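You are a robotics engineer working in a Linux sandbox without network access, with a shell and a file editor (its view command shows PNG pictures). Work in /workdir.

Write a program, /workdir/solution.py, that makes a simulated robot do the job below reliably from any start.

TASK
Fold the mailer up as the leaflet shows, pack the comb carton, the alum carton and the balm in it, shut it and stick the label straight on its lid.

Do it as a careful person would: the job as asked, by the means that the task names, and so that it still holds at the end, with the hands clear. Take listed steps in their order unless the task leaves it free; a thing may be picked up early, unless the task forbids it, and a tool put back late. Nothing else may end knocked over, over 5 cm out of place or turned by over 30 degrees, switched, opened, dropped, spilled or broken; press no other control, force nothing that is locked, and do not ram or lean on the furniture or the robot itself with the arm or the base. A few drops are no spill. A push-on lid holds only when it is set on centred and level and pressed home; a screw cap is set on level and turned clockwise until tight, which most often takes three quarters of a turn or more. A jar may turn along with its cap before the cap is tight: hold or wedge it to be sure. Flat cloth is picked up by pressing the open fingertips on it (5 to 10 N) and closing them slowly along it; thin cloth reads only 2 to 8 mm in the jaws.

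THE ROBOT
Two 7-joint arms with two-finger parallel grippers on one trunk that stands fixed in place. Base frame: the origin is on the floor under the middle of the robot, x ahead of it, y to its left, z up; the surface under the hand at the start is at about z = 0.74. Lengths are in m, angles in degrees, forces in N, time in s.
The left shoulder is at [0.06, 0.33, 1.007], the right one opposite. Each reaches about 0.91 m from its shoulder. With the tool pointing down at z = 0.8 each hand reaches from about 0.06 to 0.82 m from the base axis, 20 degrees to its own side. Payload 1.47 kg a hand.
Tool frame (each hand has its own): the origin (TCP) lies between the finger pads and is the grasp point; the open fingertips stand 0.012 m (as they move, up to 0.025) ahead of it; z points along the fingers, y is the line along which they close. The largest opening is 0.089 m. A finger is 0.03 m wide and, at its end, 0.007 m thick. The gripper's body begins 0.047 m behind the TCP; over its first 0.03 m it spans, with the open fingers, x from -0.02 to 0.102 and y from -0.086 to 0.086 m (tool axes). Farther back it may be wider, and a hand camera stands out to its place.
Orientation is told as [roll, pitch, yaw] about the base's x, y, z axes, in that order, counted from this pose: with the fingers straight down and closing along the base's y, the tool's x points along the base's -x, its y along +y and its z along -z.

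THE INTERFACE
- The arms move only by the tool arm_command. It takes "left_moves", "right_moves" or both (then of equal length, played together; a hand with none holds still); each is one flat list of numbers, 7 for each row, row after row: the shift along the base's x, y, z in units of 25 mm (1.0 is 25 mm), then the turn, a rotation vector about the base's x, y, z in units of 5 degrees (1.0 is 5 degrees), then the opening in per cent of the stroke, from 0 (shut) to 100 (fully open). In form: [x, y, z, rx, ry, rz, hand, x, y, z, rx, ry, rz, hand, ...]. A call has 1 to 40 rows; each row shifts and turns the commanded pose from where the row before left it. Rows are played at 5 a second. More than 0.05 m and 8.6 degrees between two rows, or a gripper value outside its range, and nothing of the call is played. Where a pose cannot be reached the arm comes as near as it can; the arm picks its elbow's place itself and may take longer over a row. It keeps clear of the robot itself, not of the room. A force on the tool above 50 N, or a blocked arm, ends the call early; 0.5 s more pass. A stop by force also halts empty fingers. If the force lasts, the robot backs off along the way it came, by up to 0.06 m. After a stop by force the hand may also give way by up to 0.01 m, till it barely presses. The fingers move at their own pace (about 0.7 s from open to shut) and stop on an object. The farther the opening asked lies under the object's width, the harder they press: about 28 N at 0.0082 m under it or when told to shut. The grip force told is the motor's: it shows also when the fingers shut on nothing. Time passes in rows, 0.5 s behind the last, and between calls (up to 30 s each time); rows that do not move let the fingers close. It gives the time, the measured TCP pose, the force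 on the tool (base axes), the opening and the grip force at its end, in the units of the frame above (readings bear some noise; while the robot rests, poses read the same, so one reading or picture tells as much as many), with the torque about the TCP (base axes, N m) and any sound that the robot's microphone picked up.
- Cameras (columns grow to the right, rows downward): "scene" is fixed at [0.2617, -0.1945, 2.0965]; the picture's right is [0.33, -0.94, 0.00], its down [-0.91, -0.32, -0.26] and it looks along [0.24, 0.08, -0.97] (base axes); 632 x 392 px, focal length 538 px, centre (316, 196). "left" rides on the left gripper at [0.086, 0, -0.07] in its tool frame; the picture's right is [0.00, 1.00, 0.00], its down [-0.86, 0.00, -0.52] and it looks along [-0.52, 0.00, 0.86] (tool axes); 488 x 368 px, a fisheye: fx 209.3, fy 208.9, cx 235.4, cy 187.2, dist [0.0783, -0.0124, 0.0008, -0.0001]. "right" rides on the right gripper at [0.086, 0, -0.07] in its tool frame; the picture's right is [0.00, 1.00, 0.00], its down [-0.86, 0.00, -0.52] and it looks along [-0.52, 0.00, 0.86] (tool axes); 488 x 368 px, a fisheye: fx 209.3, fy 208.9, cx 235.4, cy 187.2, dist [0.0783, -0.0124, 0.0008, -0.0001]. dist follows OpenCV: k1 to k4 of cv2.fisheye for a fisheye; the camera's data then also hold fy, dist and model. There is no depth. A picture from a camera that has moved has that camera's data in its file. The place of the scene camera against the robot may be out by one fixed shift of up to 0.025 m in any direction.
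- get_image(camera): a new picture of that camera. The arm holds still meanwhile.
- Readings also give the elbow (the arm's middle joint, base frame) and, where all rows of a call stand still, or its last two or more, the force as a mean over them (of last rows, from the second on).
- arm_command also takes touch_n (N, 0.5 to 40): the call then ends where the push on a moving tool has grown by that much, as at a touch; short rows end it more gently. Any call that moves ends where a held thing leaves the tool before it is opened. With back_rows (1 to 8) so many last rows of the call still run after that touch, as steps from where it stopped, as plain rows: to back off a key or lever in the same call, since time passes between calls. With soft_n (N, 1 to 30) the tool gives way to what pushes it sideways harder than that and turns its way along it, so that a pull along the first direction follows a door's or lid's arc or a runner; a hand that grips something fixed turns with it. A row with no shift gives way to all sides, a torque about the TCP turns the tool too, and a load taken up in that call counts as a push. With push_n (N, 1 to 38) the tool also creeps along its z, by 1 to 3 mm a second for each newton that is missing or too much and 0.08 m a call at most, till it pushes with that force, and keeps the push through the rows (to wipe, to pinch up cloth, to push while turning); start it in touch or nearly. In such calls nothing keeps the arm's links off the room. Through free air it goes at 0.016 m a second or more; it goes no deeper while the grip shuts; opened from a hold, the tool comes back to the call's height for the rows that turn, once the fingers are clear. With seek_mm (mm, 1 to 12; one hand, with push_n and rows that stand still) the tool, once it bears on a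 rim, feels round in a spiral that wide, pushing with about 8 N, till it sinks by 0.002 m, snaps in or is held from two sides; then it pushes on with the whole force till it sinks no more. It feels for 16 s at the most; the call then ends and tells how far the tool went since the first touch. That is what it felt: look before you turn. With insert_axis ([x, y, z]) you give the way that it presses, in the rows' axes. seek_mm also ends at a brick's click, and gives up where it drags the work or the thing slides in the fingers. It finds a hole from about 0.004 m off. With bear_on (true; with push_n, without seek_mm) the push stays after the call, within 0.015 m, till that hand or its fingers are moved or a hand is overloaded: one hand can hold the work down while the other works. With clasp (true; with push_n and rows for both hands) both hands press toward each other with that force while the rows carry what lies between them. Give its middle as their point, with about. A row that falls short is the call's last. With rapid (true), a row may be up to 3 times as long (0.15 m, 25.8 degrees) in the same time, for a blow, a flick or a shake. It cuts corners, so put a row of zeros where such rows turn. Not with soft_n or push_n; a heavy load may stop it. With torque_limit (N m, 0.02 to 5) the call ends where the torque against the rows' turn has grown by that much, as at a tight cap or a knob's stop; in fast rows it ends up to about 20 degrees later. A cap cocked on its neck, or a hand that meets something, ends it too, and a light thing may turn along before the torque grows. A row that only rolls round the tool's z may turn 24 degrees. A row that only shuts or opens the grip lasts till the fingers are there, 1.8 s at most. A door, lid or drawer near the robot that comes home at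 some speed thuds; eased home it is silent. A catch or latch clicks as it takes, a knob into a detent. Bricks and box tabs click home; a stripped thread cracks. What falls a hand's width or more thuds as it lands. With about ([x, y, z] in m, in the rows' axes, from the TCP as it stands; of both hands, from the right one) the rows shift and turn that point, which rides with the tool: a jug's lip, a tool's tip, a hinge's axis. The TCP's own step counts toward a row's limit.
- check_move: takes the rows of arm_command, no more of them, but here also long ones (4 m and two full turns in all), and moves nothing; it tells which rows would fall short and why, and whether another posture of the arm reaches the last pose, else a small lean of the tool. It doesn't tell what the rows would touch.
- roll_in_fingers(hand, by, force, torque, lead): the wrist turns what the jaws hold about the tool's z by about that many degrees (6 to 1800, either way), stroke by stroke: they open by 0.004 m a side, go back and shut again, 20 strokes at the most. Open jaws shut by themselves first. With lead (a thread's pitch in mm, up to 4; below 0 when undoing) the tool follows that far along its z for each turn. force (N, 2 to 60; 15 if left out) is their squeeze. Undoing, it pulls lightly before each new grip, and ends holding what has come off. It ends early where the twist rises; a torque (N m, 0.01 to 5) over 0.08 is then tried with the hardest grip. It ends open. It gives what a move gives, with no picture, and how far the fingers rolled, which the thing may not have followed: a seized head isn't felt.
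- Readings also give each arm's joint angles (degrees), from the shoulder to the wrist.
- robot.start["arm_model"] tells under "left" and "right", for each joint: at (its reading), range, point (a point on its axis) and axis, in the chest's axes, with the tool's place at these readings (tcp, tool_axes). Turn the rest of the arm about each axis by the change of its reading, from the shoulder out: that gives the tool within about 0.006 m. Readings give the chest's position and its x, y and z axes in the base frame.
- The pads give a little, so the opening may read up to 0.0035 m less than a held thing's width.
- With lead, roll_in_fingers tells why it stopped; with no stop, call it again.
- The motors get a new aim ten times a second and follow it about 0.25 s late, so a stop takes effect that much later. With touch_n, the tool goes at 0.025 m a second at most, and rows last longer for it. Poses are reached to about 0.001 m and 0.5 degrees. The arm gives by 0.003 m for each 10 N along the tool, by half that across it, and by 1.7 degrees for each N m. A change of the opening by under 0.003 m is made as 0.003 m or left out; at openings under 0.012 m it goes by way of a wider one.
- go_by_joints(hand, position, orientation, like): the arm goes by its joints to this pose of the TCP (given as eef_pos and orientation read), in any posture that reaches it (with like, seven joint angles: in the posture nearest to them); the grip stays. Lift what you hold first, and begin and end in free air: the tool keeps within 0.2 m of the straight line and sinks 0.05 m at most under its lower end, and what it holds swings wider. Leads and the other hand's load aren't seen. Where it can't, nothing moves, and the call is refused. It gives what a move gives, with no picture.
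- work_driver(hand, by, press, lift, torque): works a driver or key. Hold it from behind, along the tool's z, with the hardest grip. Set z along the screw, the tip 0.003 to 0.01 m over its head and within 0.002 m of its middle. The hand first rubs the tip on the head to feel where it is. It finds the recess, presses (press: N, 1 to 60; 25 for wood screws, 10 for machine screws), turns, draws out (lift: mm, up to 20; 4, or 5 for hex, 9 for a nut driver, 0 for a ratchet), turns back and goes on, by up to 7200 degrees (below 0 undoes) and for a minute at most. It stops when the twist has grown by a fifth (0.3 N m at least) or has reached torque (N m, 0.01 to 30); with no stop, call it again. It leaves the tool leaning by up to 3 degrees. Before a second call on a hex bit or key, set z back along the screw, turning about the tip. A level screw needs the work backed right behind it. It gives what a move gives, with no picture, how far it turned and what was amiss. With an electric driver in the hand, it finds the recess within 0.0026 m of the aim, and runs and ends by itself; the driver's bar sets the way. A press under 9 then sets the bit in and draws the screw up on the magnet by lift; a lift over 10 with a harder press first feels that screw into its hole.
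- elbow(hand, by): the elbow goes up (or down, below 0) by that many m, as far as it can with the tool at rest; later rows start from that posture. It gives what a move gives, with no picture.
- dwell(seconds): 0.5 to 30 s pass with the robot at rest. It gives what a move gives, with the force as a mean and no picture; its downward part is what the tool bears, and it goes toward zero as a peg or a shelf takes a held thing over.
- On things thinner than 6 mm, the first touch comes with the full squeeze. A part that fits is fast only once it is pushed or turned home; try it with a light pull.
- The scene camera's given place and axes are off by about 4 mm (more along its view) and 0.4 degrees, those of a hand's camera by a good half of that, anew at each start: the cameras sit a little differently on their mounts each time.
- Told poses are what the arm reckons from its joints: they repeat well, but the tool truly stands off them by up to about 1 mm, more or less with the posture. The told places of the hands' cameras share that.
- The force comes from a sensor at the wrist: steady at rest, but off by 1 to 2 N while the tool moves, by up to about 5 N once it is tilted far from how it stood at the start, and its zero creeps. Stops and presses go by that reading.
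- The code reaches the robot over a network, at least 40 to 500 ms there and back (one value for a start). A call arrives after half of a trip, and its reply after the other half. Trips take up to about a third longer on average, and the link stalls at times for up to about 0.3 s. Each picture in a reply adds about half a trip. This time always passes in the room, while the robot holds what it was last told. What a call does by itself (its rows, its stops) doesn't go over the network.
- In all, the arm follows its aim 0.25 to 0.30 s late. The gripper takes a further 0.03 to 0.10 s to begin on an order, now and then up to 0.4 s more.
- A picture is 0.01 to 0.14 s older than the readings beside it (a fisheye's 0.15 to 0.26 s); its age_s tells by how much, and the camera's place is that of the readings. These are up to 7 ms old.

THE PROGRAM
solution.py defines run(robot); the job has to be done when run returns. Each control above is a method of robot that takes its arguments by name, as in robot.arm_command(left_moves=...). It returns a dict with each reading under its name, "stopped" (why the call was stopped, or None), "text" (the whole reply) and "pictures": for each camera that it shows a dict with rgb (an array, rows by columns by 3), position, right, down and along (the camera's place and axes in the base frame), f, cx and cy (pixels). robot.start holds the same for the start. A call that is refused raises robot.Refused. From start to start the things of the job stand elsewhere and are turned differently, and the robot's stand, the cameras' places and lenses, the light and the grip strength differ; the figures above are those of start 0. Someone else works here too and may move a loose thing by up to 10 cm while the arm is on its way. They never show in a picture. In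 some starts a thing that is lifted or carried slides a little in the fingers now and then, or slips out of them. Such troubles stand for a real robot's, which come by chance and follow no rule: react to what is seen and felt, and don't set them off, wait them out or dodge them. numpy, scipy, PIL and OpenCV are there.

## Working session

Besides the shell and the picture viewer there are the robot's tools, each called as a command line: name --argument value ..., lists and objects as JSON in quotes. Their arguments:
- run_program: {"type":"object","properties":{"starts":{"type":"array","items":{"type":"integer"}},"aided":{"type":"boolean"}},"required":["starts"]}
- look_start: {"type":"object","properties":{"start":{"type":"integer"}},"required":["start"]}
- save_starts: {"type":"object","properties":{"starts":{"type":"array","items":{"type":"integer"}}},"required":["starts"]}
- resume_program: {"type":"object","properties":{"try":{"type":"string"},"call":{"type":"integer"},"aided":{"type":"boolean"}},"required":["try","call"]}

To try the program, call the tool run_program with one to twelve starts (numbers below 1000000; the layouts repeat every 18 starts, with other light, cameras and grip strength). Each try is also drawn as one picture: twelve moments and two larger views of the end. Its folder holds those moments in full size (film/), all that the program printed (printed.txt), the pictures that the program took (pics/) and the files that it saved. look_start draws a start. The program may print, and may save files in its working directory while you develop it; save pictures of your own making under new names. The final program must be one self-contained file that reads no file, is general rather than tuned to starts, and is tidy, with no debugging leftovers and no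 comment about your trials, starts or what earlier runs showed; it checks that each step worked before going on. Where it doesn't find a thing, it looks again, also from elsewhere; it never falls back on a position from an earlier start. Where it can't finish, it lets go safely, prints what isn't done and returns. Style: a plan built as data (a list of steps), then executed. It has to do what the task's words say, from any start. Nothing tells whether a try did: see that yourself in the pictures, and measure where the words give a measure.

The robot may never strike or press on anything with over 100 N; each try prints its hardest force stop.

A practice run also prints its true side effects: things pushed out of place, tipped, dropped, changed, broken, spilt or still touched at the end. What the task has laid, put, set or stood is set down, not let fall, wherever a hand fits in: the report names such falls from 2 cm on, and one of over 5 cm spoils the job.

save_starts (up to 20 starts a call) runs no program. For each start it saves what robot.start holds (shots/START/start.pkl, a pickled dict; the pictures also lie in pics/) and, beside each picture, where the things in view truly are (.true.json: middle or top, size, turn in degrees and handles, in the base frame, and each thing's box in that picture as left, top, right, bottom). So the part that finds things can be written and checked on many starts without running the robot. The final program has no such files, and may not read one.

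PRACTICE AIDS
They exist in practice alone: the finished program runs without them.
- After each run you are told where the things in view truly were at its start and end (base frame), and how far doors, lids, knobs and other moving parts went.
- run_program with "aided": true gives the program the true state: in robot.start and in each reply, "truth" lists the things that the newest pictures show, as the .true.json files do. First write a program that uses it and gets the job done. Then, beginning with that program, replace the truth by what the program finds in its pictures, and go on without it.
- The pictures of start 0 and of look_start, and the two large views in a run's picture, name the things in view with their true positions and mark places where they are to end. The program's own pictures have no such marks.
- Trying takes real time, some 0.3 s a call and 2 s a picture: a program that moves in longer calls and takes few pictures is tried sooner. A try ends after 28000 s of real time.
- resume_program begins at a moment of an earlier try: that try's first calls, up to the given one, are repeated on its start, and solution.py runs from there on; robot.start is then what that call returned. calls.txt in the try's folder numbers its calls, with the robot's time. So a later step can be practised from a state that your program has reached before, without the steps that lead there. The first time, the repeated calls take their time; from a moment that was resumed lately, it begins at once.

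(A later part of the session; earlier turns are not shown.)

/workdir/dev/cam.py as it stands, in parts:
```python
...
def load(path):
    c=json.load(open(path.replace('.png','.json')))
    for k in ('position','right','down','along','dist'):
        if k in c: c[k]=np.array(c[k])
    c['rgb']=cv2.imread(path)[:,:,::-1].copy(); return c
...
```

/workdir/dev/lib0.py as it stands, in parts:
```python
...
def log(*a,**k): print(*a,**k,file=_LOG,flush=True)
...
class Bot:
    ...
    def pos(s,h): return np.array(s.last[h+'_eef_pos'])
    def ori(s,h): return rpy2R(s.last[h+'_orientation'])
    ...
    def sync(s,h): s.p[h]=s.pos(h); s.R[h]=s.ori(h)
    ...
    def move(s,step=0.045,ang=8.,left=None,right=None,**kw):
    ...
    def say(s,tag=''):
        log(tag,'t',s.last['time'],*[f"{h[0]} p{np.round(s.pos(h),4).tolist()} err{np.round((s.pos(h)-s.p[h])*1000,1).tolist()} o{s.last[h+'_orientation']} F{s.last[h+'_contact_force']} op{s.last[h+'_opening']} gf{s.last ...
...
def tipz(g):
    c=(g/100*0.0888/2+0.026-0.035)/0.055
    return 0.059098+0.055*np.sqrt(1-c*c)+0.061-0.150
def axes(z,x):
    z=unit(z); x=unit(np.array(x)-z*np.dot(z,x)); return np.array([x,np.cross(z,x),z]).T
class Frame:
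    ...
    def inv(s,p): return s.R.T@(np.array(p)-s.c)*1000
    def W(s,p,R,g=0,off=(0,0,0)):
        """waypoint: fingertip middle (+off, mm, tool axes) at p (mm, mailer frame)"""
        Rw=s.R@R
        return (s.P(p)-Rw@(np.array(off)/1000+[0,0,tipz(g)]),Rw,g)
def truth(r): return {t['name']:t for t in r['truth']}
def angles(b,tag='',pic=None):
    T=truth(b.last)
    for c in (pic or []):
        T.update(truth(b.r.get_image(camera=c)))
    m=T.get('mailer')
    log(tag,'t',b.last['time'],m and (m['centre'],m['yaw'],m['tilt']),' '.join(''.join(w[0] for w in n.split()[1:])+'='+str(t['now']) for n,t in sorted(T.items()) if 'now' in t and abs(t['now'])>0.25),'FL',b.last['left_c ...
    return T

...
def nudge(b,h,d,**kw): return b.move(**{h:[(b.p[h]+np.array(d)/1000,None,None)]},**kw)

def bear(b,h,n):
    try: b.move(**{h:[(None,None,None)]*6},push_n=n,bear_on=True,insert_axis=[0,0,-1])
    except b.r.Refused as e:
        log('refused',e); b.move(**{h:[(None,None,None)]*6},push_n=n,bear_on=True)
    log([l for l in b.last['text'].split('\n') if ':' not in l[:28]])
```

```bash
cd /workdir; dev/last
```

```text
/workdir/runs/012_start17
start t 181.9 ([0.564, 0.004, 0.742], -74.0, 1) bw=2.2 fw=53.0 low=0.3 FL [0.0, -0.1, -0.5] FR [-0.5, -0.7, -0.6] []
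at 90 t 189.2 ([0.565, 0.003, 0.743], -74.0, 2) bw=2.6 fw=87.9 lbe=0.5 low=0.3 rbe=0.4 FL [0.0, 0.0, -0.1] FR [-0.5, -1.3, 1.4] []
[0.1, -0.04, 0.0]
rel t 192.5 ([0.56, 0.005, 0.743], -74.0, 2) bw=3.0 fw=53.1 rbe=0.4 row=0.3 FL [-0.1, -0.2, -0.2] FR [-1.0, -1.7, 0.4] []
rel10 t 203.2 ([0.56, 0.005, 0.743], -74.0, 2) bw=3.0 fw=53.1 rbe=0.4 row=0.3 FL [0.0, -0.3, -0.1] FR [-0.3, -1.7, 0.4] []
at 90 t 208.9 ([0.561, 0.004, 0.743], -74.0, 1) bw=3.7 fw=87.8 lbe=0.5 low=0.3 rbe=0.4 row=0.3 FL [0.1, -0.1, -0.1] FR [0.2, -0.7, 1.0] []
[0.1, -0.03, 0.06]
rel t 222.9 ([0.562, 0.003, 0.744], -74.0, 3) bw=3.4 fw=48.4 rbe=0.4 FL [-0.1, -0.1, 0.0] FR [-1.0, -1.7, -0.1] []
rel10 t 233.5 ([0.562, 0.003, 0.744], -74.0, 3) bw=3.4 fw=48.4 rbe=0.4 FL [-0.1, -0.1, 0.0] FR [-1.0, -1.5, 0.0] []
at 100 t 239.9 ([0.563, 0.003, 0.743], -74.0, 1) bw=4.1 fw=97.7 lbe=0.5 low=0.5 rbe=0.4 FL [0.0, -0.3, 0.1] FR [0.0, 0.0, 1.3] []
[0.12, -0.05, -0.01]
rel t 243.0 ([0.563, 0.002, 0.743], -74.0, 2) bw=3.7 fw=53.1 low=0.5 rbe=0.4 FL [-0.2, -0.6, 0.2] FR [-0.8, -1.6, 0.0] []
rel10 t 253.6 ([0.563, 0.002, 0.743], -74.0, 2) bw=3.7 fw=53.1 low=0.5 rbe=0.4 FL [0.1, -0.5, 0.1] FR [-0.9, -1.2, -0.1] []
at 110 t 259.7 ([0.564, 0.003, 0.743], -74.0, 2) bw=4.3 fw=107.4 lbe=0.5 low=0.7 rbe=0.4 FL [0.0, -0.3, 0.0] FR [-0.8, 0.3, 1.8] []
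[0.04, -0.08, 0.07]
rel t 262.9 ([0.564, 0.002, 0.743], -74.0, 2) bw=4.0 fw=56.1 low=0.6 rbe=0.4 FL [0.2, -0.3, -0.1] FR [-0.2, -0.4, -0.1] []
rel10 t 273.6 ([0.564, 0.002, 0.743], -74.0, 2) bw=4.0 fw=56.1 low=0.6 rbe=0.4 FL [0.1, -0.4, 0.0] FR [-0.3, -0.5, 0.0] []
at 120 t 279.8 ([0.566, 0.002, 0.742], -74.0, 1) bw=4.6 fw=118.1 lbe=0.5 low=0.5 rbe=0.4 FL [0.1, -0.3, -0.1] FR [0.8, 1.2, 1.3] []
[-0.08, -0.11, 0.05]
rel t 282.9 ([0.565, 0.002, 0.743], -74.0, 2) bw=4.2 fw=61.5 lbe=0.5 low=0.4 rbe=0.4 FL [0.1, -0.6, -0.1] FR [-0.6, -0.5, -0.3] []
rel10 t 293.5 ([0.565, 0.002, 0.743], -74.0, 2) bw=4.2 fw=61.5 lbe=0.5 low=0.4 rbe=0.4 FL [0.0, -0.5, 0.0] FR [-0.6, -0.1, -0.1] []
SHORT right [-7.5 -2.7  5.9] 8.9 ['right hand out of reach, approached as far as the arm can: row 14 (row 14: the arm is stretched; short by 0.004 m and 4.0 degrees)', "right joints allow a turn about the tool's z of: [250.0, -110.0]"]
at 130 t 299.7 ([0.567, 0.001, 0.742], -74.0, 1) bw=4.7 fw=119.4 lbe=0.5 low=0.4 rbe=0.4 row=0.5 FL [0.0, -0.4, 0.0] FR [0.4, 0.8, 1.3] []
[-0.26, -0.1, 0.09]
SHORT right [ 24.2   6.4 -52.9] 26.1 ['right hand out of reach, approached as far as the arm can: row 1 (row 1: the arm is stretched; short by 0.005 m and 4.0 degrees)', "right joints allow a turn about the tool's z of: [250.0, -100.0]"]
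rel t 300.6 ([0.567, 0.001, 0.743], -74.0, 1) bw=4.7 fw=119.3 lbe=0.5 low=0.4 rbe=0.4 row=0.5 FL [-0.1, -0.3, -0.1] FR [0.0, 1.3, 1.2] []
rel10 t 311.3 ([0.567, 0.001, 0.743], -74.0, 2) bw=4.7 fw=119.3 lbe=0.5 low=0.3 rbe=0.4 row=0.5 FL [-0.1, -0.4, 0.1] FR [0.3, 1.1, 1.4] []
SHORT right [-23.9  -9.4  14.4] 16.5 ["right joints allow a turn about the tool's z of: [260.0, -100.0]"]
at 140 t 316.2 ([0.558, -0.004, 0.744], -74.0, 3) bw=4.4 fw=120.3 lbe=0.5 low=0.3 rbe=0.4 FL [-0.2, -0.4, 0.0] FR [-0.1, 1.2, 1.2] []
[-0.13, 0.06, 0.11]
SHORT right [ -2.6  -3.2 -49.4] 18.5 ['right hand out of reach, approached as far as the arm can: row 1 (row 1: the arm is stretched; short by 0.01 m and 6.0 degrees)', "right joints allow a turn about the tool's z of: [260.0, -100.0]"]
rel t 317.0 ([0.559, -0.004, 0.744], -74.0, 3) bw=4.4 fw=120.2 lbe=0.5 low=0.3 rbe=0.4 FL [-0.1, -0.4, 0.0] FR [0.1, 1.0, 1.2] []
rel10 t 327.7 ([0.559, -0.004, 0.744], -74.0, 3) bw=4.4 fw=120.2 lbe=0.5 low=0.3 rbe=0.4 FL [0.0, -0.4, -0.1] FR [0.2, 1.0, 1.2] []
SHORT right [ 9.2  2.3 19.7] 0.8 ['right hand out of reach, approached as far as the arm can: row 1 (row 1: the arm is stretched; short by 0.013 m and 1.0 degrees)', "right joints allow a turn about the tool's z of: [260.0, -100.0]"]
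SHORT right [-19.9  -8.5  15.2] 15.2 ["right joints allow a turn about the tool's z of: [260.0, -100.0]"]
at 140 t 332.4 ([0.549, -0.01, 0.741], -74.0, 0) bw=4.0 fw=125.2 lbe=0.5 rbe=0.4 FL [0.0, -0.4, -0.1] FR [3.7, 2.2, 9.9] []
[-0.18, 0.09, 0.1]
SHORT right [  1.3  -2.4 -48.7] 19.8 ['right hand out of reach, approached as far as the arm can: row 1 (row 1: the arm is stretched; short by 0.013 m and 8.0 degrees)', "right joints allow a turn about the tool's z of: [260.0, -100.0]"]
rel t 333.2 ([0.549, -0.01, 0.741], -74.0, 0) bw=4.0 fw=125.2 lbe=0.5 rbe=0.4 FL [0.0, -0.4, -0.1] FR [3.7, 2.1, 9.8] []
rel10 t 343.9 ([0.548, -0.011, 0.741], -74.0, 0) bw=4.0 fw=125.3 lbe=0.5 rbe=0.4 FL [-0.1, -0.4, -0.1] FR [3.2, 1.9, 9.9] []
SHORT right [-21.   -9.5   6.1] 11.5 ["right joints allow a turn about the tool's z of: [260.0, -100.0]"]
at 140 t 349.3 ([0.542, -0.017, 0.744], -74.0, 3) bw=4.3 fw=124.9 lbe=0.5 rbe=0.3 FL [-0.1, -0.5, -0.2] FR [0.5, 1.7, 0.9] []
[-0.16, 0.03, 0.14]
SHORT right [  0.3  -3.4 -57.7] 23.4 ['right hand out of reach, approached as far as the arm can: row 1 (row 1: the arm is stretched; short by 0.012 m and 6.0 degrees)', "right joints allow a turn about the tool's z of: [260.0, -100.0]"]
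rel t 370.8 ([0.542, -0.017, 0.744], -74.0, 3) bw=4.3 fw=124.8 lbe=0.5 rbe=0.3 FL [-0.1, -0.3, -0.3] FR [0.4, 1.5, 1.0] []
rel10 t 381.4 ([0.542, -0.017, 0.744], -74.0, 3) bw=4.3 fw=124.8 lbe=0.5 rbe=0.3 FL [-0.1, -0.5, -0.2] FR [0.4, 1.4, 0.9] []
```

```bash
cd /workdir/dev
cat > geo.py <<'E'
"""offline geometry: gripper, mailer, arm"""
import numpy as np, cv2, pickle
from scipy.spatial import cKDTree, ConvexHull
from scipy.spatial.transform import Rotation as Rot
def unit(v): v=np.array(v,float); return v/np.linalg.norm(v)
def rot(ax,deg): return Rot.from_rotvec(unit(ax)*np.radians(deg)).as_matrix()
def tipz_mm(w):
    c=(w/2+26-35)/55; return 59.1+55*np.sqrt(1-c*c)+61-150
def box(x,y,z): return np.array([[a,b,c] for a in x for b in y for c in z],float)
def prism(yz,hx): return np.array([[s*hx,y,z] for y,z in yz for s in (-1,1)],float)
def cyl(r,z0,z1): return np.array([[r*np.cos(a),r*np.sin(a),z] for a in np.arange(12)*np.pi/6 for z in (z0,z1)])
def gripper(w):
    h=w/2; zt=tipz_mm(w); q=np.arccos((h-9)/55)-np.arctan2(42.039,35.465)
    e=np.array([35,-91])+54*np.array([np.cos(q+0.436),np.sin(q+0.436)])
    P={}
    for s,n in ((1,'+'),(-1,'-')):
        m=np.array([1,s,1])
        P['tip'+n]=box((-15,15),(h,h+7),(zt-11,zt))*m
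        P['pad'+n]=box((-15,15),(h,h+13),(zt-42,zt-11))*m
        P['link'+n]=prism([(h+1,zt-42),(h+13,zt-42),(h+31,zt-58),(e[0]+2,e[1]+2),(e[0],e[1]-8),(35,-91),(14,-76)],12)*m
    P['body']=np.vstack([box((-21,21),(-51,51),(-47,)),box((-28,28),(-52,52),(-85,)),box((-36,36),(-44,44),(-148,))])
    P['cam']=box((-15,15),(-15,15),(-26,0))@rot([0,1,0],-31).T+[86,0,-70]
    P['stalk']=np.vstack([box((33,35),(-6,6),(-128,-116)),box((88,90),(-6,6),(-92,-80))])
    P['bbox']=box((-57,-30),(-13,13),(-120,-80))
    P['flange']=cyl(40,-150,-290)
    return P
def surf(V,step=4):
    H=ConvexHull(V,qhull_options='QJ'); out=[]
    for a,b,c in V[H.simplices]:
        n=int(max(np.linalg.norm(b-a),np.linalg.norm(c-a),np.linalg.norm(c-b))/step)+1
        i,j=np.meshgrid(np.arange(n+1),np.arange(n+1)); k=i+j<=n
        out.append(a+np.outer(i[k]/n,b-a)+np.outer(j[k]/n,c-a))
    P=np.vstack(out); _,ix=np.unique(np.round(P/step*1.5),axis=0,return_index=True)
    return np.vstack([V,P[ix]])
_C={}
def cloud(w):
    w=int(round(w))
    if w not in _C:
        G=gripper(w); S=[surf(v,3 if k[:3] in('tip','pad') else 6) for k,v in G.items()]
        _C[w]=(np.vstack(S),np.concatenate([[k]*len(s) for k,s in zip(G,S)]))
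    return _C[w]
def mir(p): return [(-u,v) for u,v in p]
EAR=[(80,47),(116,47),(118.5,50),(118.5,92),(95,107),(80,107)]
WING=[(72.2,112),(90,115),(103,122),(116,133),(128,148),(128,167),(72.2,187)]
PANELS={'floor':(None,None,None,[(-83.2,-43.5),(83.2,-43.5),(83.2,43.5),(-83.2,43.5)]),
 'fw':('floor',(0,-43.5),(-1,0),[(-80,-43.5),(80,-43.5),(80,-110),(-80,-110)]),
 'bw':('floor',(0,43.5),(1,0),[(-80,43.5),(80,43.5),(80,108.6),(-80,108.6)]),
 'l':('bw',(0,108.6),(1,0),[(-73,108.6),(73,108.6),(73,193),(-73,193)]),
 'tf':('l',(0,192.1),(1,0),[(-68,192.1),(68,192.1),(68,236),(62,248),(50,253),(-50,253),(-62,248),(-68,236)])}
for s,n in ((1,'r'),(-1,'l')):
    f=lambda p,t=1:[(s*u,t*v) for u,v in p]
    PANELS[n+'fe']=('fw',(s*80,0),(0,-s),f(EAR,-1)); PANELS[n+'be']=('bw',(s*80,0),(0,-s),f(EAR))
    PANELS[n+'lw']=('l',(s*72.2,0),(0,-s),f(WING))
    PANELS[n+'ow']=('floor',(s*83.2,0),(0,-s),f([(83.2,-45),(148.2,-45),(148.2,45),(83.2,45)]))
    PANELS[n+'wt']=(n+'ow',(s*148.2,0),(0,-s),f([(148.2,-41.5),(155.2,-41.5),(155.2,41.5),(148.2,41.5)]))
    PANELS[n+'iw']=(n+'wt',(s*155.2,0),(0,-s),f([(155.2,-41.5),(218.5,-38.3),(218.5,38.3),(155.2,41.5)]))
def frames(A):
    F={}
    for n,(par,o,ax,poly) in PANELS.items():
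        if par is None: F[n]=(np.eye(3),np.zeros(3)); continue
        R=rot([*ax,0],A.get(n,0)); o=np.array([*o,1.5]); Rp,tp=F[par]
        F[n]=(Rp@R,Rp@(o-R@o)+tp)
    return F
def slabs(A):
    return {n:np.array([[u,v,z] for u,v in PANELS[n][3] for z in (0,3)])@R.T+t for n,(R,t) in frames(A).items()}
_EQ={n:ConvexHull(np.array(p[3],float)).equations for n,p in PANELS.items()}
def clear(A,hand):
    """hand=(tcp mm, R, opening mm) in mailer frame -> {panel:(dist,part)}"""
    p,R,w=hand; C,names=cloud(w); W=C@R.T+p; out={}
    i=W[:,2].argmin(); out['table']=(round(W[i,2],1),str(names[i]))
    for n,(Rn,t) in frames(A).items():
        L=(W-t)@Rn; d2=(L[:,:2]@_EQ[n][:,:2].T+_EQ[n][:,2]).max(1); dz=np.abs(L[:,2]-1.5)-1.5
        d=np.where((d2>0)|(dz>0),np.hypot(np.maximum(d2,0),np.maximum(dz,0)),np.maximum(d2,dz)); i=d.argmin()
        out[n]=(round(d[i],1),str(names[i]))
    return out
def hand_gap(a,b):
    (Ca,na),(Cb,nb)=cloud(a[2]),cloud(b[2]); d,j=cKDTree(Ca@a[1].T+a[0]).query(Cb@b[1].T+b[0]); i=d.argmin()
    return round(d[i],1),str(na[j[i]]),str(nb[i])
def render(A,hands,view=(-60,30),size=420,span=440,centre=(0,20,70)):
    az,el=np.radians(view); f=-np.array([np.cos(el)*np.cos(az),np.cos(el)*np.sin(az),np.sin(el)]); r=unit(np.cross(f,[0,0,1])); d=np.cross(f,r)
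    im=np.full((size,size,3),235,np.uint8); zb=np.full((size,size),1e9); S=[(V,(110,160,200)) for V in slabs(A).values()]
    for k,(p,R,w) in enumerate(hands):
        for n,V in gripper(w).items():
            S.append((V@R.T+p,((90,90,90) if n not in('body','flange') else ((230,190,170),(170,230,190))[k])))
    yy,xx=np.mgrid[:size,:size]
    for V,col in S:
        Hh=ConvexHull(V,qhull_options='QJ'); Q=(V-centre)@np.array([r,d,f]).T; Q[:,:2]=Q[:,:2]*size/span+size/2
        for s,e in zip(Hh.simplices,Hh.equations):
            if e[:3]@f>-0.02: continue
            T=Q[s]; x0,y0=np.clip(np.floor(T[:,:2].min(0)).astype(int),0,size); x1,y1=np.clip(np.ceil(T[:,:2].max(0)).astype(int)+1,0,size)
            Mx=np.c_[T[:,:2],np.ones(3)]
            if abs(np.linalg.det(Mx))<1e-3 or x1<=x0 or y1<=y0: continue
            B=np.stack([xx[y0:y1,x0:x1],yy[y0:y1,x0:x1],np.ones((y1-y0,x1-x0))],-1)@np.linalg.inv(Mx)
            z=B@T[:,2]; m=(B.min(-1)>-1e-6)&(z<zb[y0:y1,x0:x1]); zb[y0:y1,x0:x1][m]=z[m]
            im[y0:y1,x0:x1][m]=np.array(col)*(0.7+0.3*(e[:3]@unit([0.3,-0.5,0.8])))
    ed=(np.abs(cv2.Laplacian(np.minimum(zb,2000),cv2.CV_64F))>4); im[ed]=im[ed]//2
    return im
class Arm:
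    def __init__(s,h):
        m=pickle.load(open('/workdir/shots/0/start.pkl','rb'))['arm_model'][h]
        s.at=np.array(m['at']); s.lim=np.array(m['range']); s.pt=np.array(m['point'])+[0,0,1.007]; s.ax=np.array([unit(a) for a in m['axis']])
        s.tcp=np.array(m['tcp'])+[0,0,1.007]; s.R=np.array(m['tool_axes']).T; s.K=[np.cross(np.eye(3),a) for a in s.ax]
    def fk(s,q):
        R=np.eye(3); t=np.zeros(3); P=[]; Ax=[]
        for i in range(7):
            P.append(R@s.pt[i]+t); Ax.append(R@s.ax[i]); a=np.radians(q[i]-s.at[i]); K=s.K[i]; Ri=np.eye(3)+np.sin(a)*K+(1-np.cos(a))*K@K
            t=R@(s.pt[i]-Ri@s.pt[i])+t; R=R@Ri
        return R@s.tcp+t,R@s.R,np.array(P),np.array(Ax)
    def ik(s,p,R,q,it=60):
        q=np.array(q,float); mid=s.lim.mean(1); half=(s.lim[:,1]-s.lim[:,0])/2
        for k in range(it):
            pc,Rc,P,Ax=s.fk(q); e=np.r_[p-pc,0.2*Rot.from_matrix(R@Rc.T).as_rotvec()]
            if np.linalg.norm(e)<2e-4 and k>3: break
            J=np.vstack([np.cross(Ax,pc-P).T,0.2*Ax.T]); Jp=J.T@np.linalg.inv(J@J.T+2e-4*np.eye(6))
            dq=Jp@e-(np.eye(7)-Jp@J)@(((q-mid)/half)**5)*(0.1 if k<it-15 else 0)
            dq*=min(1,0.25/np.abs(dq).max()); q=np.clip(q+np.degrees(dq),s.lim[:,0]+2,s.lim[:,1]-2)
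        return q,np.linalg.norm(e)
E
python3 -c "
from geo import *
A=dict(fw=90,bw=90,rfe=90,rbe=90,lfe=90,lbe=90,row=90,rwt=90,riw=90,low=45)
R=np.diag([-1.,1,-1])
h=[(np.array([0,0,60.]),rot([0,0,1],90)@R,0),(np.array([180,0,60.]),R,88)]
print(clear(A,h[0]),hand_gap(*h))
cv2.imwrite('/tmp/a.png',np.hstack([render(A,h),render(A,h,(-90,0)),render(A,[],(0,20))]))
a=Arm('right'); print(a.fk([-78.5, 41.5, 114.7, 121.9, -37.6, 80.7, -129.9])[:2])
"
cat > e7.py <<'E'
def run(robot):
    b=Bot(robot)
    m=truth(robot.start)['mailer']; M=Frame(m['centre'],m['yaw'])
    RL=axes([0,-np.sin(.7),-np.cos(.7)],[1,0,0])
    def RR(t): t=np.radians(t); return axes([0,np.sin(t),-np.cos(t)],[-1,0,0])
    G=30; U=26
    def E(v,z,t,g=G): return M.W([U,v,z],RR(t),g,off=(0,-g*0.444,0))
    def edge(): 
        g=b.last['right_opening']; return np.round(M.inv(b.pos('right')+b.ori('right')@[0,-g/2,tipz(g/0.0888*100)]),1)
    def HL(z): return M.W([U-6,34,z],RL,0,off=(0,-7*np.sign(RL[2,1]),0))
    b.move(left=[HL(150),HL(6)],right=[E(-122,150,8),E(-122,5,8)])
    b.move(left=[HL(-2)],touch_n=3,step=0.001); bear(b,'left',15); b.say()
    b.move(right=[E(-122,-5,8)],touch_n=2,step=0.001); z0=edge()[2]; log(edge())
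    m=angles(b,'z',['right'])['mailer']; M=Frame(m['centre'],m['yaw'])
    b.move(right=[E(-122,z0+0.2,8),E(-113,z0+0.2,8)]); log(edge())
    for k in range(4):
        b.move(right=[(None,None,None)]*6,push_n=4,insert_axis=list(M.R@[0,1,0])); b.sync('right'); log(edge());angles(b,'push')
        if b.F('right')@M.R[:,1]<-2.5: break
    for th0,th in [(0,4),(4,10),(10,20),(20,35),(35,50)]:
        t0,t=np.radians([th0,th]); tm=(t0+t)/2
        d=67*np.array([0,-np.cos(t)+np.cos(t0),np.sin(t)-np.sin(t0)])
        nudge(b,'right',M.R@d,step=0.002,push_n=4,insert_axis=list(M.R@[0,np.cos(tm),-np.sin(tm)])); b.sync('right'); log(edge());angles(b,'up')
    nudge(b,'right',M.R@[0,-8,10]); nudge(b,'right',M.R@[0,-40,0]); m=angles(b,'rel')['mailer']; M=Frame(m['centre'],m['yaw'])
    RP=axes([0,np.sin(.3),-np.cos(.3)],[0,-1,0])
    def C(v,z): return M.W([U,v,z],RP,0,off=(-15,0,0))
    def push(th):
        t=np.radians(th)
        if th<=73:
            e=np.array([0,-43.5-66.5*np.cos(t)-1.5*np.sin(t),1.5+66.5*np.sin(t)-1.5*np.cos(t)])+RP[:,2]*9
            return C(e[1],e[2])
        return C(-43.5-57.5*np.cos(t)-1.5*np.sin(t),1.5+57.5*np.sin(t)-1.5*np.cos(t))
    b.move(right=[C(-125,60),C(-125,13)]); angles(b,'free')
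    lo=20
    for top in [60,90,120,140,150,160,170,174]:
        b.move(right=[push(a) for a in np.linspace(lo,top,int((top-lo)/5)+1)]); angles(b,f'at {top}')
        b.move(right=[push(a) for a in np.linspace(top,lo,int((top-lo)/5)+1)]); angles(b,'rel')
    b.last=robot.dwell(seconds=30); angles(b,'rel30')
E
cat lib0.py e7.py > ../solution.py
```

```text
{'table': (np.float64(35.6), 'tip+'), 'floor': (np.float64(32.6), 'tip+'), 'fw': (np.float64(27.0), 'tip+'), 'bw': (np.float64(27.0), 'tip+'), 'l': (np.float64(-0.0), 'bbox'), 'tf': (np.float64(-0.0), 'bbox'), 'rfe': (np.float64(44.9), 'link-'), 'rbe': (np.float64(44.9), 'link-'), 'rlw': (np.float64(24.6), 'body'), 'row': (np.float64(43.0), 'link-'), 'rwt': (np.float64(38.1), 'link-'), 'riw': (np.float64(38.4), 'link-'), 'lfe': (np.float64(44.9), 'link+'), 'lbe': (np.float64(44.9), 'link+'), 'llw': (np.float64(24.6), 'body'), 'low': (np.float64(82.0), 'pad+'), 'lwt': (np.float64(90.7), 'link+'), 'liw': (np.float64(92.5), 'link+')} (np.float64(15.8), 'body', 'cam')
(array([ 0.45052077, -0.19953176,  0.99988834]), array([[-1.00000031e+00, -3.13810480e-04,  8.71312743e-04],
       [-3.13454962e-04,  9.99999827e-01,  5.45862627e-04],
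       [-8.71463946e-04,  5.45828998e-04, -1.00000020e+00]]))
```

View /tmp/a.png

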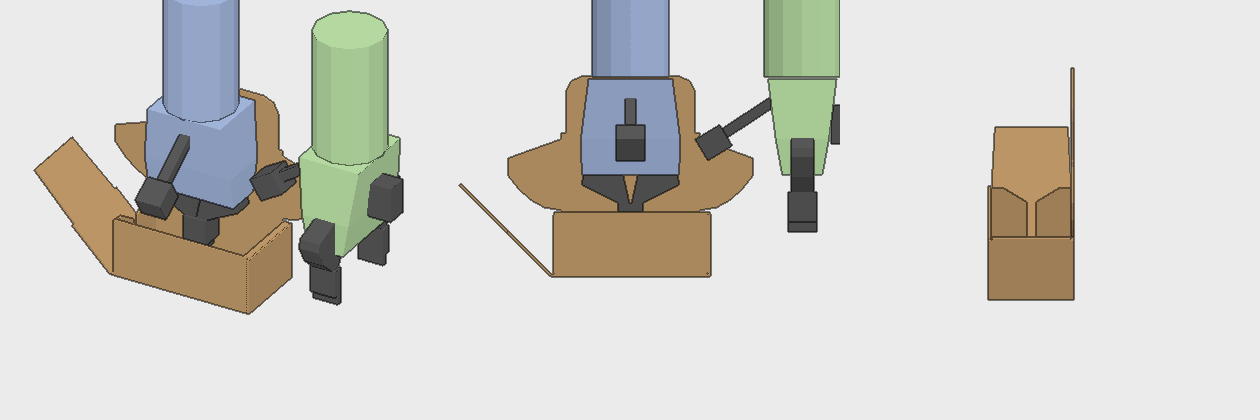

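run_program --starts '[12]' --aided true

```text
start 12: the program ran to its end; ended at 143 s after 43 calls; force stops 1, the hardest at 72 N; side effects: none; picture: runs/013_start12/film.png
truly, at the start (base frame, m): mailer middle [0.35, 0.031, 0.741], turned -83.0 degrees; comb carton middle [0.465, 0.235, 0.748], turned 22.0 degrees; mailer inside top [0.354, 0.031, 0.743], turned -83.0 degrees; alum carton middle [0.432, 0.398, 0.748], turned -84.0 degrees; balm middle [0.323, 0.382, 0.748], turned -111.0 degrees; label middle [0.335, -0.263, 0.815], turned -84.0 degrees; mailer right lid wing middle [0.509, -0.047, 0.741], turned to 0.0 degrees (shut 90.0, open 0.0); mailer lid middle [0.5, 0.048, 0.741], turned to -0.0 degrees (shut 90.0, open 0.0); mailer tuck flap middle [0.57, 0.056, 0.741], turned to -0.0 degrees (shut 90.0, open 0.0); mailer right back ear middle [0.435, -0.059, 0.741], turned to 0.0 degrees (shut 90.0, open 0.0); mailer back wall middle [0.426, 0.04, 0.741], turned to -0.0 degrees (shut 90.0, open 0.0); mailer left lid wing middle [0.487, 0.143, 0.741], turned to 0.0 degrees (shut 90.0, open 0.0); mailer right outer wall middle [0.363, -0.084, 0.741], turned to -0.0 degrees (shut 90.0, open 0.0); mailer right wall top middle [0.367, -0.12, 0.741], turned to -0.0 degrees (shut 90.0, open 0.0); mailer leaflet middle [0.764, 0.129, 0.873], turned -81.0 degrees; mailer left back ear middle [0.413, 0.137, 0.741], turned to 0.0 degrees (shut 90.0, open 0.0)
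truly, at the end (base frame, m): mailer middle [0.35, 0.031, 0.741], turned -83.0 degrees; comb carton middle [0.465, 0.235, 0.748], turned 22.0 degrees; mailer inside top [0.354, 0.031, 0.743], turned -83.0 degrees; alum carton middle [0.432, 0.398, 0.748], turned -84.0 degrees; balm middle [0.323, 0.382, 0.748], turned -111.0 degrees; label middle [0.335, -0.263, 0.815], turned -84.0 degrees; mailer left inner wall middle [0.329, 0.216, 0.741], turned to -0.0 degrees (shut 90.0, open 0.0); mailer left wall top middle [0.333, 0.182, 0.741], turned to -0.0 degrees (shut 90.0, open 0.0); mailer left back ear middle [0.413, 0.137, 0.741], turned to 0.0 degrees (shut 90.0, open 0.0); mailer left outer wall middle [0.337, 0.146, 0.741], turned to -0.0 degrees (shut 90.0, open 0.0); mailer left lid wing middle [0.487, 0.143, 0.741], turned to 0.0 degrees (shut 90.0, open 0.0); mailer right back ear middle [0.435, -0.059, 0.741], turned to 0.0 degrees (shut 90.0, open 0.0); mailer back wall middle [0.426, 0.04, 0.741], turned to -0.0 degrees (shut 90.0, open 0.0); mailer left front ear middle [0.265, 0.121, 0.741], turned to -0.0 degrees (shut 90.0, open 0.0); mailer right lid wing middle [0.509, -0.047, 0.741], turned to 0.0 degrees (shut 90.0, open 0.0); mailer right outer wall middle [0.363, -0.084, 0.741], turned to -0.0 degrees (shut 90.0, open 0.0)
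truly, parts that move: mailer right lid wing turns from 90 (shut) to 0 (open) degrees: 0 at the start, 0 to 0 on the way, 0 at the end; mailer lid turns from 90 (shut) to 0 (open) degrees: -0 at the start, -0 to -0 on the way, -0 at the end; mailer tuck flap turns from 90 (shut) to 0 (open) degrees: -0 at the start, -0 to -0 on the way, -0 at the end; mailer right back ear turns from 90 (shut) to 0 (open) degrees: 0 at the start, 0 to 0 on the way, 0 at the end; mailer back wall turns from 90 (shut) to 0 (open) degrees: -0 at the start, -0 to -0 on the way, -0 at the end; mailer left lid wing turns from 90 (shut) to 0 (open) degrees: 0 at the start, 0 to 0 on the way, 0 at the end; mailer right outer wall turns from 90 (shut) to 0 (open) degrees: -0 at the start, -0 to -0 on the way, -0 at the end; mailer right wall top turns from 90 (shut) to 0 (open) degrees: -0 at the start, -0 to -0 on the way, -0 at the end
```

```bash
cd /workdir; dev/last
```

```text
/workdir/runs/013_start12
STOP stopped in row 7 (left hand): the arm was blocked (arm near the other 
SHORT left [  3.9 209.1 207.9] 56.2 ["left joints allow a turn about the tool's z of: [360.0, 0.0]"]
["left hand out of reach, approached as far as the arm can: row 1 (row 1: the arm would meet the robot's body; short by 0.0 m and 0.0 degrees)", "left joints allow a turn about the tool's z of: [360.0, 0.0]"]
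 t 75.8 l p[0.4003, 0.2257, 0.969] err[0.0, 0.0, 0.0] o[17.8, 8.6, 44.0] F[-0.3, 0.5, -0.1] op0.0 gf20.1
 r p[0.4217, -0.0203, 0.9889] err[0.7, 1.3, 1.0] o[3.0, -1.3, -31.2] F[0.0, -0.1, 0.0] op0.0265 gf0.0
STOP stopped in row 3 (left hand): the arm was blocked (arm near the other 
[ 70.4  58.5 221.4]
z t 76.9 ([0.35, 0.031, 0.741], -83.0, 0)  FL [-0.2, 0.4, -0.2] FR [2.8, 0.0, -3.8] []
STOP stopped in row 3 (right hand): the force on the tool passed its limit 
[ 82.3  33.9 219. ]
SHORT right [10.2 -1.5 -2.5] 1.2 ["right joints allow a turn about the tool's z of: [310.0, 0.0]", 'hardest press of base, trunk or arm so far: 63 N']
[ 85.5  44.1 216.5]
push t 80.2 ([0.35, 0.031, 0.741], -83.0, 0)  FL [-0.1, 0.2, -0.3] FR [0.1, -0.1, -0.2] []
SHORT right [9.5 2.3 0.2] 0.0 ["right joints allow a turn about the tool's z of: [270.0, -70.0]", 'hardest press of base, trunk or arm so far: 63 N']
[ 84.4  53.8 216.7]
push t 82.0 ([0.35, 0.031, 0.741], -83.0, 0)  FL [0.0, 0.2, -0.3] FR [-0.3, -0.3, -0.1] []
[ 85.1  61.7 216.5]
push t 83.9 ([0.35, 0.031, 0.741], -83.0, 0)  FL [0.0, 0.2, -0.2] FR [-0.1, -0.2, -0.1] []
SHORT right [9.6 1.9 0.4] 0.0 ["right joints allow a turn about the tool's z of: [270.0, -70.0]", 'hardest press of base, trunk or arm so far: 63 N']
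[ 84.4  71.4 216.9]
push t 85.8 ([0.35, 0.031, 0.741], -83.0, 0)  FL [0.0, 0.3, -0.3] FR [-0.1, -0.2, 0.0] []
[ 85.   76.  221.2]
up t 87.0 ([0.35, 0.031, 0.741], -83.0, 0)  FL [0.0, 0.4, -0.3] FR [0.2, -0.1, -0.2] []
[ 85.2  82.9 227.2]
up t 88.5 ([0.35, 0.031, 0.741], -83.0, 0)  FL [-0.2, 0.2, -0.3] FR [-0.1, -0.1, -0.1] []
[ 84.9  93.1 236.3]
up t 90.4 ([0.35, 0.031, 0.741], -83.0, 0)  FL [-0.1, 0.3, -0.3] FR [0.2, -0.1, -0.1] []
SHORT right [10.2  1.  -5.6] 0.1 ["right joints allow a turn about the tool's z of: [270.0, -80.0]", 'hardest press of base, trunk or arm so far: 63 N']
[ 85.1 111.4 246.2]
up t 92.8 ([0.35, 0.031, 0.741], -83.0, 0)  FL [0.0, 0.3, -0.2] FR [-0.1, -0.3, -0.2] []
SHORT right [ 9.7  1.9 -8.6] 0.1 ["right joints allow a turn about the tool's z of: [270.0, -80.0]", 'hardest press of base, trunk or arm so far: 63 N']
[ 84.4 133.1 250.5]
up t 95.3 ([0.35, 0.031, 0.741], -83.0, 0)  FL [0.0, 0.5, -0.2] FR [-0.1, 0.1, -0.2] []
rel t 97.2 ([0.35, 0.031, 0.741], -83.0, 0)  FL [-0.1, 0.2, -0.3] FR [0.1, -0.4, -0.6] []
SHORT right [222.1 -19.6 234.4] 50.2 ['right hand out of reach, approached as far as the arm can: row 1 (row 1: the arm would meet the other arm; short by 0.009 m and 2.0 degrees)', "right joints allow a turn about the tool's z of: [280.0, 0.0]", 'hardest pres
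free t 98.6 ([0.35, 0.031, 0.741], -83.0, 0)  FL [-0.1, 0.2, -0.3] FR [0.1, -0.1, -0.1] []
SHORT right [172.8 -25.7 197.6] 50.2 ['right hand out of reach, approached as far as the arm can: row 1 (row 1: the arm would meet the other arm; short by 0.044 m and 7.0 degrees)', "right joints allow a turn about the tool's z of: [280.0, 0.0]", 'hardest pres
at 60 t 99.5 ([0.35, 0.031, 0.741], -83.0, 0)  FL [-0.2, 0.3, -0.2] FR [0.2, -0.2, -0.1] []
SHORT right [201.1 -22.2 233.1] 50.2 ['right hand out of reach, approached as far as the arm can: row 1 (row 1: the arm would meet the other arm; short by 0.038 m and 7.0 degrees)', "right joints allow a turn about the tool's z of: [280.0, 0.0]", 'hardest pres
rel t 100.3 ([0.35, 0.031, 0.741], -83.0, 0)  FL [-0.1, 0.3, -0.2] FR [0.0, -0.2, -0.2] []
SHORT right [142.7 -29.4 188.4] 50.2 ['right hand out of reach, approached as far as the arm can: row 1 (row 1: the arm would meet the other arm; short by 0.044 m and 7.0 degrees)', "right joints allow a turn about the tool's z of: [280.0, 0.0]", 'hardest pres
at 90 t 101.2 ([0.35, 0.031, 0.741], -83.0, 0)  FL [0.0, 0.2, -0.2] FR [0.0, 0.1, -0.1] []
SHORT right [201.1 -22.2 233.1] 50.2 ['right hand out of reach, approached as far as the arm can: row 1 (row 1: the arm would meet the other arm; short by 0.034 m and 7.0 degrees)', "right joints allow a turn about the tool's z of: [280.0, 0.0]", 'hardest pres
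rel t 102.1 ([0.35, 0.031, 0.741], -83.0, 0)  FL [0.0, 0.3, -0.3] FR [0.0, -0.1, -0.1] []
SHORT right [113.9 -32.9 195.3] 50.2 ['right hand out of reach, approached as far as the arm can: row 1 (row 1: the arm would meet the other arm; short by 0.044 m and 7.0 degrees)', "right joints allow a turn about the tool's z of: [280.0, 0.0]", 'hardest pres
at 120 t 103.0 ([0.35, 0.031, 0.741], -83.0, 0)  FL [-0.1, 0.3, -0.3] FR [0.0, -0.2, -0.2] []
SHORT right [201.1 -22.2 233.1] 50.2 ['right hand out of reach, approached as far as the arm can: row 1 (row 1: the arm would meet the other arm; short by 0.033 m and 7.0 degrees)', "right joints allow a turn about the tool's z of: [280.0, 0.0]", 'hardest pres
rel t 103.9 ([0.35, 0.031, 0.741], -83.0, 0)  FL [0.0, 0.2, -0.3] FR [0.1, -0.1, -0.2] []
SHORT right [ 98.5 -34.8 207.8] 50.2 ['right hand out of reach, approached as far as the arm can: row 1 (row 1: the arm would meet the other arm; short by 0.044 m and 7.0 degrees)', "right joints allow a turn about the tool's z of: [280.0, 0.0]", 'hardest pres
at 140 t 104.8 ([0.35, 0.031, 0.741], -83.0, 0)  FL [0.1, 0.3, -0.3] FR [0.1, 0.0, -0.2] []
SHORT right [201.1 -22.2 233.1] 50.2 ['right hand out of reach, approached as far as the arm can: row 1 (row 1: the arm would meet the other arm; short by 0.033 m and 7.0 degrees)', "right joints allow a turn about the tool's z of: [280.0, 0.0]", 'hardest pres
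rel t 105.6 ([0.35, 0.031, 0.741], -83.0, 0)  FL [0.0, 0.2, -0.3] FR [0.2, -0.1, -0.2] []
SHORT right [ 92.5 -35.5 215.8] 50.2 ['right hand out of reach, approached as far as the arm can: row 1 (row 1: the arm would meet the other arm; short by 0.044 m and 7.0 degrees)', "right joints allow a turn about the tool's z of: [280.0, 0.0]", 'hardest pres
at 150 t 106.5 ([0.35, 0.031, 0.741], -83.0, 0)  FL [0.1, 0.2, -0.2] FR [0.0, -0.1, -0.1] []
SHORT right [201.1 -22.2 233.1] 50.2 ['right hand out of reach, approached as far as the arm can: row 1 (row 1: the arm would meet the other arm; short by 0.034 m and 7.0 degrees)', "right joints allow a turn about the tool's z of: [280.0, 0.0]", 'hardest pres
rel t 107.4 ([0.35, 0.031, 0.741], -83.0, 0)  FL [0.0, 0.2, -0.3] FR [0.0, -0.2, -0.2] []
SHORT right [ 88.1 -36.1 224.8] 50.2 ['right hand out of reach, approached as far as the arm can: row 1 (row 1: the arm would meet the other arm; short by 0.044 m and 7.0 degrees)', "right joints allow a turn about the tool's z of: [280.0, 0.0]", 'hardest pres
at 160 t 108.2 ([0.35, 0.031, 0.741], -83.0, 0)  FL [0.0, 0.3, -0.4] FR [0.0, 0.0, -0.1] []
SHORT right [201.1 -22.2 233.1] 50.2 ['right hand out of reach, approached as far as the arm can: row 1 (row 1: the arm would meet the other arm; short by 0.035 m and 7.0 degrees)', "right joints allow a turn about the tool's z of: [280.0, 0.0]", 'hardest pres
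rel t 109.1 ([0.35, 0.031, 0.741], -83.0, 0)  FL [0.1, 0.3, -0.4] FR [0.0, -0.1, 0.0] []
SHORT right [ 85.2 -36.4 234.4] 50.2 ['right hand out of reach, approached as far as the arm can: row 1 (row 1: the arm would meet the other arm; short by 0.044 m and 7.0 degrees)', "right joints allow a turn about the tool's z of: [280.0, 0.0]", 'hardest pres
at 170 t 110.0 ([0.35, 0.031, 0.741], -83.0, 0)  FL [0.0, 0.2, -0.3] FR [0.0, -0.3, -0.1] []
SHORT right [201.1 -22.2 233.1] 50.2 ['right hand out of reach, approached as far as the arm can: row 1 (row 1: the arm would meet the other arm; short by 0.036 m and 7.0 degrees)', "right joints allow a turn about the tool's z of: [280.0, 0.0]", 'hardest pres
rel t 110.9 ([0.35, 0.031, 0.741], -83.0, 0)  FL [-0.1, 0.1, -0.4] FR [0.1, -0.2, -0.1] []
SHORT right [ 84.6 -36.5 238.4] 50.2 ['right hand out of reach, approached as far as the arm can: row 1 (row 1: the arm would meet the other arm; short by 0.044 m and 7.0 degrees)', "right joints allow a turn about the tool's z of: [280.0, 0.0]", 'hardest pres
at 174 t 111.8 ([0.35, 0.031, 0.741], -83.0, 0)  FL [0.0, 0.1, -0.3] FR [0.1, 0.0, -0.2] []
SHORT right [201.1 -22.2 233.1] 50.2 ['right hand out of reach, approached as far as the arm can: row 1 (row 1: the arm would meet the other arm; short by 0.037 m and 7.0 degrees)', "right joints allow a turn about the tool's z of: [280.0, 0.0]", 'hardest pres
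rel t 112.7 ([0.35, 0.031, 0.741], -83.0, 0)  FL [0.0, 0.2, -0.2] FR [0.0, 0.0, -0.1] []
rel30 t 143.3 ([0.35, 0.031, 0.741], -83.0, 0)  FL [0.1, 0.3, -0.4] FR [-0.1, -0.1, 0.0] []
```

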